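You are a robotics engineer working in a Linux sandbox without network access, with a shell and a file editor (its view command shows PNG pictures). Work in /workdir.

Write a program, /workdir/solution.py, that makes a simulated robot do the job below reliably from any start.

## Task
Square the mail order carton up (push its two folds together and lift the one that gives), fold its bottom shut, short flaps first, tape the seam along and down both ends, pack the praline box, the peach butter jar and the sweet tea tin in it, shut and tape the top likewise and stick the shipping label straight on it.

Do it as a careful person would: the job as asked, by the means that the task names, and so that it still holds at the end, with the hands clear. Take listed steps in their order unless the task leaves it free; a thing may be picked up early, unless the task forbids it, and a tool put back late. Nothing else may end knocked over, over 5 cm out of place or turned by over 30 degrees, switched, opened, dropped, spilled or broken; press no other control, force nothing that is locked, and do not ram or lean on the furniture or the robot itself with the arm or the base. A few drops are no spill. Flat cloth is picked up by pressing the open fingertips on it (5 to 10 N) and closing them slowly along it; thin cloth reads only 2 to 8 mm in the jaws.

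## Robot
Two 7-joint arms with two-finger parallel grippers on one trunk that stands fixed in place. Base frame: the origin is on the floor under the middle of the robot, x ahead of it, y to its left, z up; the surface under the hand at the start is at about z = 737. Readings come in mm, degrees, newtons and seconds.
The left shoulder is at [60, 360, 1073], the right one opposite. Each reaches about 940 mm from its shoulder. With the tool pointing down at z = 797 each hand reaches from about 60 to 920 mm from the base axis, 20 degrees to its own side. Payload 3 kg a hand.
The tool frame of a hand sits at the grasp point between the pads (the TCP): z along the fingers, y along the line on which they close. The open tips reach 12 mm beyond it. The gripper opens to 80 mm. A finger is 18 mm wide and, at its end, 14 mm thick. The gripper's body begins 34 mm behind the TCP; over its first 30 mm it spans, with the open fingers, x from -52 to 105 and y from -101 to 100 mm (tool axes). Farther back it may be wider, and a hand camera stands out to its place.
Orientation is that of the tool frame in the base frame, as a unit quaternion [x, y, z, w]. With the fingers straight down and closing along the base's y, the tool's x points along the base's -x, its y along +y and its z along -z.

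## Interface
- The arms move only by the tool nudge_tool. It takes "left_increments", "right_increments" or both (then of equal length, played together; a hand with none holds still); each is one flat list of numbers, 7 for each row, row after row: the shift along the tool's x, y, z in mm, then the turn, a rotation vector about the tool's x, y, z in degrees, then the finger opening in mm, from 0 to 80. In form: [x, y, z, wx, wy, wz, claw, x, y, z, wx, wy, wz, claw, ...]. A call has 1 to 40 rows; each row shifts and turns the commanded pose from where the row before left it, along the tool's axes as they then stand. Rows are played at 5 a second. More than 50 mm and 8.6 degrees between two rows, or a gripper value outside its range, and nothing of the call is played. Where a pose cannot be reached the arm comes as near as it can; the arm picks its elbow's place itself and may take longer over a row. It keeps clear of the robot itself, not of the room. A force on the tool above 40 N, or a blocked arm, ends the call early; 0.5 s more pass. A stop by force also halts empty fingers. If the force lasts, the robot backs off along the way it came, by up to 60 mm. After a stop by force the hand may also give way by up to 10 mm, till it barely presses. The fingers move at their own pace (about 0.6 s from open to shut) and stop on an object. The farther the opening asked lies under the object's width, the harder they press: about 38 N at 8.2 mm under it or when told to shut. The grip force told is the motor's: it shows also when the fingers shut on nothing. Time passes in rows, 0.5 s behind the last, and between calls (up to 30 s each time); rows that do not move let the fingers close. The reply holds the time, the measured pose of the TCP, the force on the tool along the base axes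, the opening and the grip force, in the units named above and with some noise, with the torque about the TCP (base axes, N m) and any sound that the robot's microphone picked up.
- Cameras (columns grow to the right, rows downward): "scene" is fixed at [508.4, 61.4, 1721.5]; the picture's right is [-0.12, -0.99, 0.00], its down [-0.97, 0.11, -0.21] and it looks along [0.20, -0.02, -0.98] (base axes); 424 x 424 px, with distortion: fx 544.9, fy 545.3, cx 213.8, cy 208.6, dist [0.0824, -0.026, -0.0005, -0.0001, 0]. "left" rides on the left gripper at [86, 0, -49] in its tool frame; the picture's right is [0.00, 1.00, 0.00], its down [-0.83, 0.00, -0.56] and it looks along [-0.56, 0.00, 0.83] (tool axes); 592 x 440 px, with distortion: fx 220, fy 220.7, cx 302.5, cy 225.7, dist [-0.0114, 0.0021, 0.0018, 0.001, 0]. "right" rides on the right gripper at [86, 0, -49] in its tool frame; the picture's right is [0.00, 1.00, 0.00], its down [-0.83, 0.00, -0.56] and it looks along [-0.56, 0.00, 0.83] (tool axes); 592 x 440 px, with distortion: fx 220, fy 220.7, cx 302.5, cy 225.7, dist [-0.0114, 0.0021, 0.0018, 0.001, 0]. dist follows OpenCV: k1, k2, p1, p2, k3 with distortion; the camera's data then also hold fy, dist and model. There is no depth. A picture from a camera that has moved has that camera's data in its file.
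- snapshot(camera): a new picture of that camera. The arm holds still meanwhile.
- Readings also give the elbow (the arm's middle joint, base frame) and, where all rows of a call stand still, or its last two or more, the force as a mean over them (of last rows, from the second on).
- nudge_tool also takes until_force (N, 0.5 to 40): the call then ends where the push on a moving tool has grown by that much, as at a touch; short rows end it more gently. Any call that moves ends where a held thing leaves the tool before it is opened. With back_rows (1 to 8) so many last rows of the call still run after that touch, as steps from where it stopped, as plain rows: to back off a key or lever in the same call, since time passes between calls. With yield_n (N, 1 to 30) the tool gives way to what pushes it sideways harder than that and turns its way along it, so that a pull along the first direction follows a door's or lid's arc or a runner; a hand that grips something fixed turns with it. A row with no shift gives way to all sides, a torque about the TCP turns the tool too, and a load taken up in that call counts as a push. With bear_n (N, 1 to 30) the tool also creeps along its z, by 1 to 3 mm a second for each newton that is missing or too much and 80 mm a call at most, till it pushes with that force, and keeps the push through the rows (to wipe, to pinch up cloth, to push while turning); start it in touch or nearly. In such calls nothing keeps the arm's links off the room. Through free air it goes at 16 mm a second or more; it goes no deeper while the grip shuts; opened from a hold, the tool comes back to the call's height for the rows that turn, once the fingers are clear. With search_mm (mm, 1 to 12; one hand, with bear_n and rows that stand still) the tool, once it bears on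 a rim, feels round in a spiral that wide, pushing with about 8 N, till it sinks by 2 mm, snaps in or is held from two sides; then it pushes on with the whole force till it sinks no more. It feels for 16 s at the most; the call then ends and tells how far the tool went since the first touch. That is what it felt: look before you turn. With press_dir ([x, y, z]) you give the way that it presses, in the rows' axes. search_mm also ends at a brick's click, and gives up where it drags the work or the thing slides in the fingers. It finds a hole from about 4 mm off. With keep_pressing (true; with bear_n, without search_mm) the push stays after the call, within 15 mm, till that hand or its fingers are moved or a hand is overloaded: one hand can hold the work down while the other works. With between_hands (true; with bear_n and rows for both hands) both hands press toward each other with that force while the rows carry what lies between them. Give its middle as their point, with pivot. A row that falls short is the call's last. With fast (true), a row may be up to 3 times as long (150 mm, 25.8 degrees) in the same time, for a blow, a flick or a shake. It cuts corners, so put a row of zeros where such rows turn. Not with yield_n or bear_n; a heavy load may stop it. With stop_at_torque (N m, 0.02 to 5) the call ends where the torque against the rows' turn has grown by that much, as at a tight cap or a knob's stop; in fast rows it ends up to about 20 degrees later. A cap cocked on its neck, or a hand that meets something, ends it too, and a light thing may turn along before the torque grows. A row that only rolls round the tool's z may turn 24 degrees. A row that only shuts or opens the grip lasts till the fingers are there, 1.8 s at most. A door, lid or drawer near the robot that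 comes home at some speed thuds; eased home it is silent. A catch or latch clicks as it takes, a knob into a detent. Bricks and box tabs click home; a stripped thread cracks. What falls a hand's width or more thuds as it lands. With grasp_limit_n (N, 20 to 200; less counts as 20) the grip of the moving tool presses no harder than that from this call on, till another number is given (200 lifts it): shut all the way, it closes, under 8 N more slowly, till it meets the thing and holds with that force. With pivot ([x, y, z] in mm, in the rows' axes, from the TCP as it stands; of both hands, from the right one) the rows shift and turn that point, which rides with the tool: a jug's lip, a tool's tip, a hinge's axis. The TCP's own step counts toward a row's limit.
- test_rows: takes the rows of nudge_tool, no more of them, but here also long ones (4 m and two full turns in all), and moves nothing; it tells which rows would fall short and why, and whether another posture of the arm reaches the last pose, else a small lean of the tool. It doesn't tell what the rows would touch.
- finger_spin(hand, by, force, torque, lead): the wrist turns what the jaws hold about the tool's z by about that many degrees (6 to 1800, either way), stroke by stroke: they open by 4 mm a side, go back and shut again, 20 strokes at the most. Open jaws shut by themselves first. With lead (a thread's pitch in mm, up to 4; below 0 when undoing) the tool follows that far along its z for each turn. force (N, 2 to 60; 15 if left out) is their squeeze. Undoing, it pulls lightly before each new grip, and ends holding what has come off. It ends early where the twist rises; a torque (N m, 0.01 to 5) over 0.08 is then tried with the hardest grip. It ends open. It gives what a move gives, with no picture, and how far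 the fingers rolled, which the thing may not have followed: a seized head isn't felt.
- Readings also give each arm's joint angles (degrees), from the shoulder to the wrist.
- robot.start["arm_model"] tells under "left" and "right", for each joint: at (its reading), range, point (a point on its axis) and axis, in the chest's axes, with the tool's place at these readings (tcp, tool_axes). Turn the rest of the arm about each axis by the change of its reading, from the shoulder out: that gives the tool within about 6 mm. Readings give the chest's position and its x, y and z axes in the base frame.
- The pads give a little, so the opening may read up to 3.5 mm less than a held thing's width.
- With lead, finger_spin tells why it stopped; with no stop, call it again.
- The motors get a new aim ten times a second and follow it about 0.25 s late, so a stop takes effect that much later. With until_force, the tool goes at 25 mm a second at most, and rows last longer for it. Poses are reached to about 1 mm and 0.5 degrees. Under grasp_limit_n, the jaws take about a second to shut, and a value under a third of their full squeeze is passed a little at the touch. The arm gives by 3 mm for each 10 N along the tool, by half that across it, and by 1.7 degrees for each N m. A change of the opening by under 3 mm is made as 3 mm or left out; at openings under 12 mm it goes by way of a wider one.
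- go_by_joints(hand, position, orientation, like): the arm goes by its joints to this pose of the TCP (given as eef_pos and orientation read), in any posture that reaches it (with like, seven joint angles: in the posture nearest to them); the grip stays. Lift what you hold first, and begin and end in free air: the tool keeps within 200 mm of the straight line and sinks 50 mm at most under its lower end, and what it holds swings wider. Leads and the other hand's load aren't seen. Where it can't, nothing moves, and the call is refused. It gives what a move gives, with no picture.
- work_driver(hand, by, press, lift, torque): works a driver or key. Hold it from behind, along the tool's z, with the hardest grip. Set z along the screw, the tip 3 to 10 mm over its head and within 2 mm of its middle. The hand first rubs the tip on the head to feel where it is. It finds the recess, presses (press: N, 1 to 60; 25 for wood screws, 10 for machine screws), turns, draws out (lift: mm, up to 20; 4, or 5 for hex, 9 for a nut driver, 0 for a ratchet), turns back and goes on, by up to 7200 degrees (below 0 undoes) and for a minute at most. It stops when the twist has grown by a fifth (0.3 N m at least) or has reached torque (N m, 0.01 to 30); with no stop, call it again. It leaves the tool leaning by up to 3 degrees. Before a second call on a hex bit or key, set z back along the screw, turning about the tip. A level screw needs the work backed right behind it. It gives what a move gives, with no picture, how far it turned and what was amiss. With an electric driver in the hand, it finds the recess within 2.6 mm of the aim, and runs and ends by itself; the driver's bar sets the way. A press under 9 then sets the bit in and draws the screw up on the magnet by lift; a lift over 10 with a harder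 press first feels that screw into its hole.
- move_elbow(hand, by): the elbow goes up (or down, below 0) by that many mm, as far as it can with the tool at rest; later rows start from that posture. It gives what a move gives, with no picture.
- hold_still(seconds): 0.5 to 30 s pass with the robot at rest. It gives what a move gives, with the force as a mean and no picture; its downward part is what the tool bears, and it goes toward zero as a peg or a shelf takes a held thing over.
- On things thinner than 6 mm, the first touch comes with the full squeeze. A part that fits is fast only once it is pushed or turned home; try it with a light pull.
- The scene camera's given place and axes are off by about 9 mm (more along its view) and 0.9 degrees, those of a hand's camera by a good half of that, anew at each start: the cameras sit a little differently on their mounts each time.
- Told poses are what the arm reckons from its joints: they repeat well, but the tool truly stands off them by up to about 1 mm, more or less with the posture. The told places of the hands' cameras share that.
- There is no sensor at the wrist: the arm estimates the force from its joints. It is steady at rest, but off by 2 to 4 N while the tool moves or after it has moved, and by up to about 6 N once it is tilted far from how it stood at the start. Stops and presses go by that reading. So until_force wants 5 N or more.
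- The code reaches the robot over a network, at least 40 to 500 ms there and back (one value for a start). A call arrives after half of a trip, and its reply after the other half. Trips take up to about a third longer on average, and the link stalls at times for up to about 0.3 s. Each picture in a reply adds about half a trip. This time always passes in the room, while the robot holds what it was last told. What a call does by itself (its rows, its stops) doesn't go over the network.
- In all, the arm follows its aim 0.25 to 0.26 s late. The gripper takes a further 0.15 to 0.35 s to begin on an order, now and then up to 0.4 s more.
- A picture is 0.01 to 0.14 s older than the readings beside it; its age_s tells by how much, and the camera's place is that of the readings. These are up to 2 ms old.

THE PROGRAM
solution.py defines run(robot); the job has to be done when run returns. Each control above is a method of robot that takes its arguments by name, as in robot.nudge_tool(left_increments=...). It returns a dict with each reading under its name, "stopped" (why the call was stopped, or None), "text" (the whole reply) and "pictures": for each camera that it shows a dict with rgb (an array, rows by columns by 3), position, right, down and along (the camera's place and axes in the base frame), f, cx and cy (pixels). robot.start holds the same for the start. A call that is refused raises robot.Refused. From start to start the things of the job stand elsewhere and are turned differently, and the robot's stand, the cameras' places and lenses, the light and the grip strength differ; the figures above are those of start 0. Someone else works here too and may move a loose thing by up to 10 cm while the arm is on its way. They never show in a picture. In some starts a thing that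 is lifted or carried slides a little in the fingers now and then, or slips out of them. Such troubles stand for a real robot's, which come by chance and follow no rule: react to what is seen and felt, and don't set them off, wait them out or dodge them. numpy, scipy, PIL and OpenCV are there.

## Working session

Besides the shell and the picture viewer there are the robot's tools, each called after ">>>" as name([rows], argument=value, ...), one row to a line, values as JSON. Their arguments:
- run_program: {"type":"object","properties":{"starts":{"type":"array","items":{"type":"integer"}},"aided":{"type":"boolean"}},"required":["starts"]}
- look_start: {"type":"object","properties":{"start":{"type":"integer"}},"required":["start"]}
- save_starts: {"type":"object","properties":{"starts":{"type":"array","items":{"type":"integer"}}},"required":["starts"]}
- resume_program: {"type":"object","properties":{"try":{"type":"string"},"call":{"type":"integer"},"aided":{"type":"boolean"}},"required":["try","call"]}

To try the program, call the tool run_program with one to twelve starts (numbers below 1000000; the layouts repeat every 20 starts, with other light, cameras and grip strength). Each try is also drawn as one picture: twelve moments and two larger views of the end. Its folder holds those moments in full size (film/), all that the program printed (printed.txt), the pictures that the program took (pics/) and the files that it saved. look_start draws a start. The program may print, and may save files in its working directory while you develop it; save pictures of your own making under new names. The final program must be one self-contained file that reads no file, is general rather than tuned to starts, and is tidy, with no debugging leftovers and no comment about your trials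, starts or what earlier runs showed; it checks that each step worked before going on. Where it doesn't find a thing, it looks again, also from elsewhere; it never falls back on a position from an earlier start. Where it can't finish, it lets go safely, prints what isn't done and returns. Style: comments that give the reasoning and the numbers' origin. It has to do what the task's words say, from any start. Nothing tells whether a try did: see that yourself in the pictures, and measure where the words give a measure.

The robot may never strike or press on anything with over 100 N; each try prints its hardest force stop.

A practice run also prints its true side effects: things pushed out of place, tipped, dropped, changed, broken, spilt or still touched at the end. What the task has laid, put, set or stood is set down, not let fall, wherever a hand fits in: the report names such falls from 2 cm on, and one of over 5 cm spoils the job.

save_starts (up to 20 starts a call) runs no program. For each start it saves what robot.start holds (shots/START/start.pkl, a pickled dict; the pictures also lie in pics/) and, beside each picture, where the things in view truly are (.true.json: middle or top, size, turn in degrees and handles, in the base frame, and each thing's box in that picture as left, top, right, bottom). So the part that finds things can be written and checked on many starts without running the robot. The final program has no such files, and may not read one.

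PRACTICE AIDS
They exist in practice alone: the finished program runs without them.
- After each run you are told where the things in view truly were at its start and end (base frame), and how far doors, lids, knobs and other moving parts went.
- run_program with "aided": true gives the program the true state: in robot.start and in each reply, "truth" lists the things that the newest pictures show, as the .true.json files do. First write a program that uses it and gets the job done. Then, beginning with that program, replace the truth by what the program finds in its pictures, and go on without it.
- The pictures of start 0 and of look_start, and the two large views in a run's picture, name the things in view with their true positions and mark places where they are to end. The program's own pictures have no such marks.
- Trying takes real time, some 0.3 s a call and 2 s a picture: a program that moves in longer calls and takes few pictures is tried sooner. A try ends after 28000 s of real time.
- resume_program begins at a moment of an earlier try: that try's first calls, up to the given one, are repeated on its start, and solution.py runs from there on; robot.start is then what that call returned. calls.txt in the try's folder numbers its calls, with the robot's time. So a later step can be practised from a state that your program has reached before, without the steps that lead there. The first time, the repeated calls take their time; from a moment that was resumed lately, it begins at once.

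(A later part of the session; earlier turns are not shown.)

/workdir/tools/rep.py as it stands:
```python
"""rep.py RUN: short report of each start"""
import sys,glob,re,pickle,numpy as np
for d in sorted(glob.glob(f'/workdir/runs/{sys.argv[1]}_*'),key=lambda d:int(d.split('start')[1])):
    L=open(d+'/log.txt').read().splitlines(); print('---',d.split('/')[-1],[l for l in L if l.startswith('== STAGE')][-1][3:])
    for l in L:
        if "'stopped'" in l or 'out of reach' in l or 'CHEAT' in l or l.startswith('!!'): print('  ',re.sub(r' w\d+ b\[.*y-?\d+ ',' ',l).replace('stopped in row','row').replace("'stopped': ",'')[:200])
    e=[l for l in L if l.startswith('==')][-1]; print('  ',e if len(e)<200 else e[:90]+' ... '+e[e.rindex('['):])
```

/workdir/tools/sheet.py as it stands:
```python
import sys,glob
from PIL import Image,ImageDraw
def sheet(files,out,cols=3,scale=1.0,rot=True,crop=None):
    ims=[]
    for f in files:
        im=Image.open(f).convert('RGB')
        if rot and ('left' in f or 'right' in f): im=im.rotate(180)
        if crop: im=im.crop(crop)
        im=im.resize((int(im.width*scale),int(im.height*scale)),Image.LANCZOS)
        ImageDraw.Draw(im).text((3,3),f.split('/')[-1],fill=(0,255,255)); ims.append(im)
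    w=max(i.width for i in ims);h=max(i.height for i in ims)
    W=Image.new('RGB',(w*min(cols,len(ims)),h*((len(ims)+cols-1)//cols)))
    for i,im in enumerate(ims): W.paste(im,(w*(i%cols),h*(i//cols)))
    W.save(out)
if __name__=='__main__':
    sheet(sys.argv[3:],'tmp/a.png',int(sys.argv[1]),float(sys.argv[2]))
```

>>> resume_program(try="055_start5", call=213, aided=true)

```text
start 5: the program ran to its end; ended at 895 s after 210 calls; force stops 0; side effects: none; picture: runs/056_start5/film.png
truly, at the start (base frame, mm): mail order carton middle [658.0, 35.0, 737.0], turned -88.0 degrees; praline box middle [711.0, 241.0, 755.0], turned -26.0 degrees; mail order carton inside top [614.0, 33.0, 808.0], turned -88.0 degrees; peach butter jar middle [675.0, -259.0, 768.0], turned -88.0 degrees; sweet tea tin middle [605.0, 257.0, 768.0], turned 162.0 degrees; shipping label middle [815.0, 241.0, 810.0], turned -84.0 degrees; mail order carton back bottom flap middle [578.0, -108.0, 745.0], turned to 0.0 degrees (shut 90.0, open 0.0); mail order carton back wall middle [664.0, -105.0, 745.0], turned to 178.0 degrees (shut 90.0, open 0.0); mail order carton front bottom flap middle [572.0, 32.0, 737.0], turned to 0.0 degrees (shut 90.0, open 0.0); mail order carton left bottom flap middle [574.0, 62.0, 743.0], turned to 0.0 degrees (shut 90.0, open 0.0); mail order carton back top flap middle [750.0, -101.0, 745.0], turned to 0.0 degrees (shut 90.0, open 0.0); mail order carton left wall middle [657.0, 65.0, 743.0], turned to 2.0 degrees (shut 90.0, open 0.0); red tape gun middle [730.0, -347.0, 764.0], turned 14.0 degrees; mail order carton front top flap middle [744.0, 39.0, 737.0], turned to 0.0 degrees (shut 90.0, open 0.0); label feeder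 middle [846.0, 245.0, 772.0], turned -84.0 degrees; mail order carton left top flap middle [739.0, 69.0, 743.0], turned to 0.0 degrees (shut 90.0, open 0.0)
truly, at the end (base frame, mm): mail order carton middle [630.0, -65.0, 787.0], turned 178.0 degrees; shipping label middle [624.0, -24.0, 840.0], turned -92.0 degrees; mail order carton front top flap middle [631.0, -30.0, 838.0], turned to 90.3 degrees (shut 90.0, open 0.0); mail order carton back top flap middle [633.0, 43.0, 838.0], turned to 90.3 degrees (shut 90.0, open 0.0); mail order carton right top flap middle [566.0, 9.0, 834.0], turned to 89.9 degrees (shut 90.0, open 0.0); mail order carton back wall middle [634.0, 78.0, 787.0], turned to 90.2 degrees (shut 90.0, open 0.0); mail order carton left top flap middle [698.0, 5.0, 834.0], turned to 89.9 degrees (shut 90.0, open 0.0); mail order carton right wall middle [530.0, 10.0, 787.0], turned to 89.8 degrees (shut 90.0, open 0.0); mail order carton left wall middle [734.0, 4.0, 787.0], turned to 89.8 degrees (shut 90.0, open 0.0); red tape gun middle [734.0, -345.0, 764.0], turned 15.0 degrees; label feeder middle [846.0, 245.0, 772.0], turned -84.0 degrees
truly, parts that move: mail order carton back bottom flap turns from 90 (shut) to 0 (open) degrees: 0 at the start, -1.5 to 90.3 on the way, 90 at the end; mail order carton back wall turns from 90 (shut) to 0 (open) degrees: 178 at the start, 45 to 178 on the way, 90.2 at the end; mail order carton front bottom flap turns from 90 (shut) to 0 (open) degrees: 0 at the start, -1.3 to 90.3 on the way, 90 at the end; mail order carton left bottom flap turns from 90 (shut) to 0 (open) degrees: 0 at the start, 0 to 100.8 on the way, 89.7 at the end; mail order carton back top flap turns from 90 (shut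) to 0 (open) degrees: 0 at the start, -115.6 to 90.5 on the way, 90.3 at the end; mail order carton left wall turns from 90 (shut) to 0 (open) degrees: 2 at the start, 2 to 135 on the way, 89.8 at the end; mail order carton front top flap turns from 90 (shut) to 0 (open) degrees: 0 at the start, -115.3 to 90.3 on the way, 90.3 at the end; mail order carton left top flap turns from 90 (shut) to 0 (open) degrees: 0 at the start, -11 to 99.5 on the way, 89.9 at the end
```

```bash
cd /workdir; python tools/rep.py 056; grep -v " ho t\|see_box\| go t" runs/056_start5/log.txt | sed -E 's/ w90 b\[[^]]*\]//; s/ nu / /' | cut -c1-150 | awk 'NR<=72'
```

```text
--- 056_start5 STAGE 12 stick_label call 397
   !! 298 pack_good:1438 sweet tea tin moved [-5.0, 1.0, -3.0] tilt 0
   !! 322 crease_short_flap:1153 praline box moved [4.0, -1.0, 0.0] tilt 0
   !! 322 crease_short_flap:1153 sweet tea tin moved [4.0, -1.0, 0.0] tilt 0
   !! 336 fold_top:1291 peach butter jar moved [4.0, 0.0, 0.0] tilt 0
   !! 405 stick_label:1462 shipping label in hand [0.8, -32.4, 17.8] tilt 45
   !! 412 stick_label:1472 shipping label in hand [-0.3, 33.5, -11.7] tilt 0
   !! 416 stick_label:1480 shipping label in hand [0.3, -39.3, -39.0] tilt 0
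   !! 417 stick_label:1481 shipping label in hand [0.2, 78.2, -5.6] tilt 0
   == DONE
== STAGE 7 turn_over call 213
#214 turn_over:1398 t458 l[0,-1,0]F[-1,-2,-3]w40 r[0,0,1]F[0,0,0]w40 t[0 ? 1 1] in[635,7,901] y-2 
#215 turn_over:1399 t460 l[0,-1,0]F[-3,-3,2]w40 r[0,0,0]F[0,0,2]w40 t[0 ? 1 1] in[635,7,901] y-2 
#216 turn_over:1400 t462 l[3,6,0]F[-3,12,3]w40 r[1,-8,0]F[-1,-17,2]w40 t[0 ? 1 1] in[636,7,901] y-2 
#217 turn_over:1401 t464 l[3,6,0]F[-1,10,0]w40 r[1,-8,-1]F[-1,-16,0]w40 t[0 ? 1 1] in[636,6,938] y-2 
#218 turn_over:1402 t466 l[4,6,0]F[-2,9,1]w40 r[1,-8,-1]F[-2,-14,1]w40 t[0 ? 1 1] in[674,5,939] y-2 
#219 turn_over:1403 t468 l[3,6,-1]F[-2,8,2]w40 r[2,-9,0]F[1,-15,2]w40 t[0 ? 1 1] in[682,5,849] y90 
#220 turn_over:1404 t470 l[2,6,0]F[-2,10,5]w40 r[1,-9,1]F[2,-15,2]w40 t[0 ? 1 1] in[681,5,839] y95 
#221 turn_over:1405 t472 l[0,-1,0]F[-3,-4,3]w40 r[0,0,0]F[1,-3,1]w40 t[0 ? 1 1] in[679,5,839] y88 
#222 turn_over:1406 t474 l[2,6,0]F[-4,11,6]w40 r[1,-8,0]F[-2,-16,4]w40 t[0 ? 1 1] in[681,5,839] y88 
#223 turn_over:1407 t478 l[2,6,0]F[-3,8,2]w40 r[1,-8,-1]F[2,-12,1]w40 t[0 ? 1 1] in[629,6,756] y178 
#224 turn_over:1408 t480 l[2,6,-1]F[-3,8,1]w40 r[1,-9,-1]F[1,-14,0]w40 t[0 ? 1 1] in[629,6,744] y178 
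#225 turn_over:1409 t481 l[0,-1,-1]F[-2,-4,1]w40 r[-1,-1,-1]F[0,-1,2]w40 t[0 ? 1 1] in[629,7,743] y178 
#226 turn_over:1410 t485 l[-1,0,0]F[-1,0,-3]w31 r[-1,-1,0]F[0,0,1]w30 t[0 ? 1 1] in[629,7,743] y178 
  FIT Carton [0, 1] [626.5, 7.3, 735.0] -2.1 s0.40 c91 [1, -1, 1, 0] err[2.2, -0.2] 0.1 t[0 0 1 1] in[629, 7, 743] y178 0.5s
== STAGE 8 spread_top call 231
#232 spread_top:1229 t495 l[0,0,1]F[-1,0,-2]w30 r[0,0,-1]F[-1,0,0]w30 t[0 0 1 1] in[629,7,743] y178 
#233 spread_top:1230 t496 l[1,0,1]F[-3,-2,-1]w30 r[0,-1,0]F[0,0,1]w30 t[0 0 1 1] in[629,7,743] y178 
#234 spread_top:1231 t500 l[1,1,3]F[-5,2,3]w30 r[1,-2,3]F[0,-2,6]w30 t[0 0 -115 -115] in[628,7,743] y178 
#236 spread_top:1233 t506 l[0,0,0]F[-2,-1,-1]w30 r[0,0,0]F[0,-2,0]w30 t[0 0 -66 -66] in[628,7,743] y178 
#237 spread_top:1234 t507 l[0,1,1]F[-1,2,-3]w30 r[0,0,0]F[0,0,1]w30 t[0 0 -66 -66] in[628,7,743] y178 
  FIT Carton [2, 3] [628.7, 6.6, 735.0] -2.0 s0.43 c90 [7, 1, -67, -66] err[-0.9, 0.4] 0.0 t[0 0 -66 -66] in[628, 7, 743] y178 0.5s
#242 spread_top:1242 t514 l[0,-1,0]F[0,1,-3]w80 r[0,1,1]F[0,-1,3]w0 t[0 0 -66 -66] in[628,7,743] y178 
#243 press:1257 t517 l[5,-1,20]F[-6,2,30]w80 r[-1,0,1]F[0,-1,3]w0 t[5 0 -66 -66] in[628,7,747] y178 
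#244 spread_top:1244 t522 l[6,-1,21]F[-3,1,28]w80 r[-1,1,3]F[-1,0,7]w0 t[-2 -96 -66 -66] in[627,9,743] y177 
#246 spread_top:1246 t528 l[6,-1,20]F[-3,0,28]w80 r[0,1,0]F[0,0,0]w0 t[4 -54 ? -66] in[627,8,747] y177 
#247 spread_top:1247 t529 l[0,0,0]F[-1,-1,-1]w80 r[1,1,0]F[1,1,1]w0 t[1 -54 -66 -66] in[627,8,743] y178 
  FIT Carton [4, 5] [626.2, 7.3, 735.0] -2.3 s0.49 c90 [-55, 0, -67, -66] err[0.5, 0.7] 0.3 t[1 -54 -66 -66] in[627, 8, 743] y178 0.5s
== STAGE 9 pack call 251
#253 take:942 t537 l[0,1,2]F[-2,0,2]w62 r[0,0,0]F[1,2,1]w80 t[1 -54 -66 -66] in[627,8,743] y178 
  FIT praline [6] [669.8, 343.5, 735.0] 154.1 s0.73 err[0.0, -0.5] -0.1 tilt0 0.1s
#256 take:950 t540 l[0,0,1]F[-1,2,0]w62 r[0,0,0]F[0,0,1]w80 t[1 -54 -66 -66] in[627,8,743] y178 
#257 take:951 t542 l[1,-1,1]F[-1,0,-1]w62 r[0,0,0]F[0,-1,1]w80 t[1 -54 -66 -66] in[627,8,743] y178 
#258 take:952 t544 l[1,-1,1]F[-2,0,0]w49 r[0,0,0]F[0,-1,1]w80 t[1 -54 -66 -66] in[627,8,743] y178 
#259 pack_good:1433 t551 l[1,0,0]F[-1,-2,-4]w49 r[0,0,0]F[0,0,2]w80 t[1 -54 -66 -66] in[627,8,743] y178 
#260 pack_good:1435 t554 l[1,0,1]F[-1,-2,-3]w49 r[0,0,0]F[0,-1,2]w80 t[1 ? -66 -66] in[627,8,743] y178 
#261 pack_good:1436 t556 l[1,-1,4]F[-2,-1,3]w49 r[0,0,0]F[0,-1,2]w80 t[1 ? -71 -71] in[627,8,743] y178 
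#262 pack_good:1437 t559 l[1,-1,4]F[-1,-2,-1]w62 r[0,0,0]F[0,-1,2]w80 t[1 ? -70 -70] in[627,8,743] y178 
#263 pack_good:1438 t560 l[1,0,0]F[-1,0,-2]w62 r[0,0,0]F[0,-1,2]w80 t[1 ? -66 -66] in[627,8,743] y178 
#264 pack_good:1439 t562 l[0,1,0]F[-1,0,-1]w62 r[0,0,0]F[0,2,0]w80 t[1 -54 -66 -66] in[627,8,743] y178 
  FIT Carton [7, 8] [626.4, 7.5, 735.0] -2.4 s0.50 c90 [-55, 0, -67, -66] err[0.4, 0.5] 0.4 t[1 -54 -66 -66] in[627, 8, 743] y178 0.4s
#270 take:942 t571 l[0,0,0]F[-2,0,-2]w80 r[0,-1,2]F[0,0,-1]w62 w? b[? ? ? 90] t[1 -54 -66 -66] in[627,8,743] y178 
  FIT jar [9] [620.1, -468.9, 735.0] 3.7 s0.64 err[0.9, -0.2] -1.7 tilt0 0.0s
#273 take:950 t574 l[0,0,0]F[-2,1,-2]w80 r[1,1,0]F[0,0,2]w62 w? b[? ? ? ?] t[1 -54 -66 -66] in[627,8,743] y178 
#274 take:951 t576 l[0,0,0]F[-2,1,-2]w80 r[1,1,0]F[0,2,3]w62 w? b[? ? ? ?] t[1 -54 -66 -66] in[627,8,743] y178 
#275 take:952 t578 l[0,0,0]F[-2,1,-2]w80 r[1,1,0]F[0,2,2]w43 w? b[? ? ? ?] t[1 -54 -66 -66] in[627,8,743] y178 
#276 pack_good:1433 t587 l[-1,-1,-1]F[0,0,-3]w80 r[3,-50,3]F[0,0,-2]w43 t[1 -54 -66 -66] in[627,8,743] y178 
#277 pack_good:1433 t589 l[0,-1,-1]F[0,0,-3]w80 r[-1,0,1]F[1,1,-1]w43 t[1 -54 -66 -66] in[627,8,743] y178 
#278 pack_good:1435 t592 l[0,0,-1]F[1,0,-3]w80 r[-1,1,1]F[0,-1,0]w43 w? b[90 90 90 90] t[1 -54 -66 -66] in[627,8,743] y178 
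#279 pack_good:1436 t594 l[0,0,-1]F[0,0,-3]w80 r[-1,0,2]F[0,0,1]w43 t[? -54 -73 -66] in[627,8,743] y178 
#280 pack_good:1437 t596 l[-1,0,-1]F[0,0,-3]w80 r[-1,0,2]F[0,0,3]w62 t[? -54 -73 -66] in[627,8,743] y178 
#281 pack_good:1438 t597 l[0,0,-1]F[0,0,-3]w80 r[-2,1,2]F[0,-1,0]w62 w? b[90 90 90 90] t[1 -54 -66 -66] in[627,8,743] y178 
#282 pack_good:1439 t598 l[0,-1,-1]F[1,0,-3]w80 r[-2,0,2]F[0,-1,2]w62 t[1 -54 -66 -66] in[627,8,743] y178 
  FIT Carton [10, 11] [626.5, 7.8, 735.0] -2.4 s0.50 c90 [-55, 0, -66, -66] err[0.3, 0.2] 0.4 t[1 -54 -66 -66] in[627, 8, 743] y178 0.5s
#288 take:942 t606 l[0,-1,0]F[-2,0,-2]w61 r[0,0,0]F[0,0,2]w79 t[1 -54 -66 -66] in[627,8,743] y178 
  FIT tin [12] [608.6, 282.0, 735.0] 72.4 s0.63 err[1.3, -1.0] 0.6 tilt0 0.1s
#291 take:950 t608 l[0,0,0]F[-2,-1,-1]w61 r[0,0,0]F[0,0,2]w79 w? b[90 90 ? 90] t[1 -54 -66 -66] in[627,8,743] y178 
#292 take:951 t611 l[0,-1,0]F[-1,0,-2]w61 r[0,0,0]F[0,0,2]w79 w? b[90 90 ? 90] t[1 -54 -66 -66] in[627,8,743] y178 
#293 take:952 t612 l[0,0,0]F[-1,0,-1]w50 r[0,0,0]F[0,0,2]w79 w? b[90 90 ? 90] t[1 -54 -66 -66] in[627,8,743] y178 
#294 pack_good:1433 t619 l[1,1,1]F[0,1,-2]w50 r[0,0,1]F[1,-2,1]w79 t[1 -54 -66 -66] in[627,8,743] y178 
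#295 pack_good:1435 t621 l[1,0,2]F[-2,2,-2]w50 r[0,0,1]F[1,-2,1]w79 w? b[90 90 90 90] t[1 -54 -66 -66] in[627,8,743] y178 
#296 pack_good:1436 t624 l[1,0,2]F[-2,0,0]w50 r[0,0,1]F[0,-2,1]w79 t[? -54 -66 -73] in[627,8,743] y178 
#297 pack_good:1437 t625 l[1,0,2]F[-2,0,1]w62 r[0,0,1]F[0,-2,1]w79 t[? -54 -66 -73] in[627,8,743] y178 
#298 pack_good:1438 t627 l[0,0,2]F[-2,0,-1]w62 r[0,0,1]F[1,-2,1]w79 w? b[90 90 90 90] t[1 -54 -66 -66] in[627,8,743] y178 
!! 298 pack_good:1438 sweet tea tin moved [-5.0, 1.0, -3.0] tilt 0
#299 pack_good:1439 t628 l[1,1,2]F[0,0,-1]w62 r[0,0,1]F[1,-1,2]w79 t[1 -54 -66 -66] in[627,8,743] y178 
  FIT Carton [13, 14] [626.3, 7.7, 735.0] -2.5 s0.50 c90 [-55, 0, -66, -66] err[0.5, 0.4] 0.5 t[1 -54 -66 -66] in[627, 8, 743] y178 0.5s
== STAGE 10 fold_top call 303
  FIT Carton [15, 16] [626.5, 7.6, 735.0] -2.4 s0.51 c90 [-56, 0, -67, -66] err[0.2, 0.4] 0.4 t[1 -54 -66 -66] in[627, 8, 743] y178 0.5s
#308 fold_top:1267 t640 l[0,-1,1]F[-1,-1,0]w79 r[0,2,0]F[1,0,1]w0 t[-6 -54 ? -66] in[627,8,743] y178 
#309 press:1257 t642 l[7,-1,20]F[0,0,28]w78 r[0,1,1]F[3,0,0]w0 t[-11 -54 ? -66] in[627,8,743] y178 
#310 fold_top:1269 t647 l[7,-1,19]F[0,0,28]w79 r[-1,1,1]F[-2,0,3]w0 t[-11 67 -66 -66] in[627,7,743] y178 
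```

View /workdir/runs/056_start5/film.png

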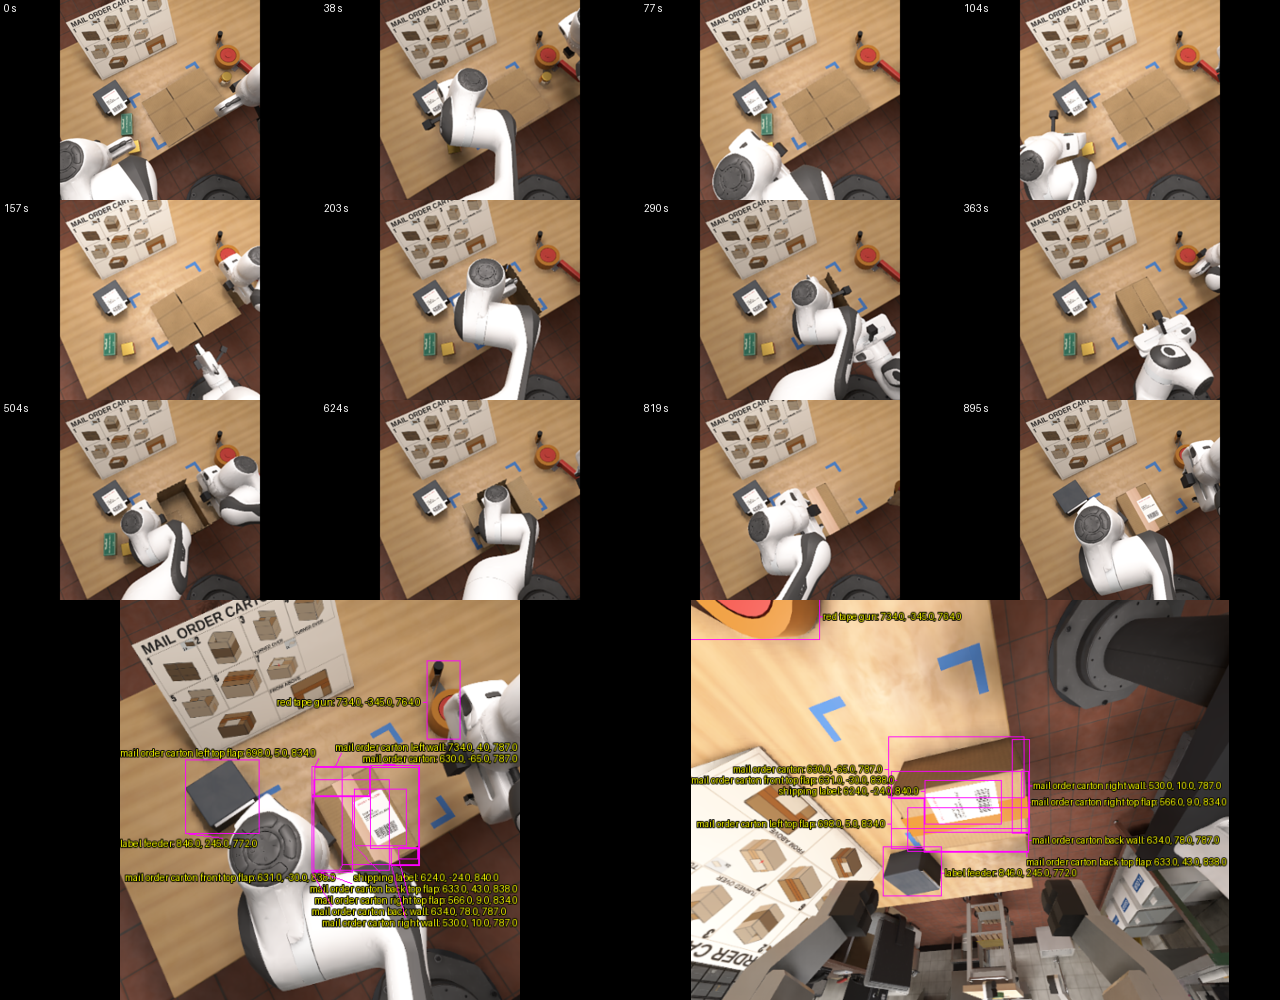

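```bash
cd /workdir && ls runs/056_start5/pics/*.png | tail -12 | tr '\n' ' '; F=$(ls runs/056_start5/pics/*.png | tail -9); python tools/sheet.py 3 0.75 $F; grep -v " ho t\|see_box\| go t" runs/056_start5/log.txt | sed -E 's/ w[0-9?]+ b\[[^]]*\]//; s/ nu / /' | grep "stick_label\|heard" | cut -c1-170
```

```text
runs/056_start5/pics/390_right.png runs/056_start5/pics/396_right.png runs/056_start5/pics/400_right.png runs/056_start5/pics/408_left.png runs/056_start5/pics/409_right.png runs/056_start5/pics/446_left.png runs/056_start5/pics/447_right.png runs/056_start5/pics/451_left.png runs/056_start5/pics/460_right.png runs/056_start5/pics/461_left.png runs/056_start5/pics/473_left.png runs/056_start5/pics/474_right.png #367 lay_tape:1353 t765 l[2,-1,7]F[1,-4,17]w52 r[1,-2,1]F[5,-2,-3]w22 t[90 90 90 90] in[631,7,743] y178 {'heard': 'rip'}
#368 lay_tape:1357 t770 l[2,-1,7]F[1,-4,17]w52 r[1,-2,1]F[5,-2,-4]w22 t[90 90 90 90] in[631,7,743] y178 {'heard': 'rip, rip'}
#369 lay_tape:1358 t774 l[2,-1,7]F[1,-4,17]w52 r[0,-1,4]F[1,-1,4]w22 t[90 90 90 90] in[631,7,743] y178 {'heard': 'rip'}
#370 lay_tape:1359 t778 l[2,-1,7]F[1,-4,17]w52 r[0,-2,5]F[2,-2,9]w22 t[90 90 90 90] in[631,7,743] y178 {'heard': 'rip, rip'}
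#371 lay_tape:1362 t784 l[0,1,0]F[-2,-1,-1]w80 r[0,-2,5]F[0,-2,9]w22 t[90 90 90 90] in[631,7,743] y178 {'heard': 'rip'}
#372 press:1257 t786 l[0,0,9]F[-4,2,18]w80 r[0,-1,5]F[0,-2,9]w22 t[90 90 90 90] in[631,7,743] y178 {'heard': 'rip'}
#373 lay_tape:1366 t791 l[0,0,8]F[-4,1,18]w80 r[-1,-1,3]F[-2,-2,4]w22 t[90 90 90 90] in[631,7,743] y178 {'heard': 'rip, rip, rip'}
#378 lay_tape:1369 t802 l[0,0,9]F[-4,2,19]w80 r[-3,-2,0]F[-6,-2,-4]w22 t[90 90 90 90] in[632,7,743] y178 {'heard': 'rip'}
#379 lay_tape:1373 t804 l[1,0,9]F[-1,0,17]w80 r[-3,-1,0]F[-6,-1,-2]w22 t[90 90 90 90] in[632,7,743] y178 {'heard': 'rip, rip'}
#385 lay_tape:1376 t814 l[1,0,9]F[-2,1,18]w80 r[-1,-2,0]F[0,-1,-4]w22 t[90 90 90 90] in[632,7,743] y178 {'heard': 'snap'}
== STAGE 12 stick_label call 397
#398 stick_label:1451 t842 l[0,0,1]F[-1,-1,-4]w80 r[0,0,0]F[-1,-1,2]w80 t[90 90 90 90] in[632,7,743] y178 
#402 stick_label:1458 t849 l[0,0,0]F[0,-4,-1]w40 r[0,0,0]F[0,0,1]w80 t[90 90 90 90] in[632,7,743] y178 
#403 stick_label:1459 t851 l[0,0,1]F[2,-5,1]w40 r[0,0,0]F[0,1,1]w80 t[90 90 90 90] in[632,7,743] y178 
#404 stick_label:1460 t854 l[3,0,7]F[5,-3,12]w0 r[0,0,0]F[0,1,0]w80 t[90 90 90 90] in[632,7,743] y178 
#405 stick_label:1462 t860 l[0,-1,-1]F[1,-3,-1]w0 r[0,0,0]F[0,1,1]w80 t[90 90 90 90] in[632,7,743] y178 
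!! 405 stick_label:1462 shipping label in hand [0.8, -32.4, 17.8] tilt 45
#406 stick_label:1469 t865 l[1,0,-1]F[1,-5,0]w0 r[0,0,0]F[1,0,1]w80 t[90 90 90 90] in[632,7,743] y178 
#407 stick_label:1470 t867 l[1,0,-1]F[1,-4,-1]w0 r[-1,0,0]F[0,-1,1]w80 t[90 90 90 90] in[632,7,743] y178 
#411 stick_label:1471 t870 l[1,0,-1]F[3,-1,-2]w0 r[0,0,0]F[1,0,1]w80 t[90 90 90 90] in[632,7,743] y178 
#412 stick_label:1472 t874 l[1,0,0]F[2,-3,1]w0 r[0,0,0]F[1,0,1]w80 t[90 90 90 90] in[632,7,743] y178 
!! 412 stick_label:1472 shipping label in hand [-0.3, 33.5, -11.7] tilt 0
#413 stick_label:1473 t875 l[1,0,0]F[2,-3,1]w14 r[0,0,0]F[1,0,1]w80 t[90 90 90 90] in[632,7,743] y178 
#414 stick_label:1474 t878 l[0,-1,-1]F[1,-3,-2]w14 r[0,0,0]F[1,0,2]w80 t[90 90 90 90] in[632,7,743] y178 
#415 stick_label:1479 t879 l[0,0,0]F[0,0,-3]w0 r[0,0,0]F[2,0,2]w80 t[90 90 90 90] in[632,7,743] y178 
#416 stick_label:1480 t880 l[0,0,1]F[0,0,-2]w0 r[0,0,1]F[-1,0,0]w80 t[90 90 90 90] in[632,7,743] y178 
!! 416 stick_label:1480 shipping label in hand [0.3, -39.3, -39.0] tilt 0
#417 stick_label:1481 t888 l[0,-1,-1]F[-2,0,-2]w0 r[1,0,1]F[0,0,1]w80 t[90 90 90 90] in[632,7,743] y178 
!! 417 stick_label:1481 shipping label in hand [0.2, 78.2, -5.6] tilt 0
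#418 stick_label:1482 t890 l[0,0,0]F[-3,-1,-1]w0 r[1,0,1]F[0,0,1]w80 t[90 90 90 90] in[632,7,743] y178 
```

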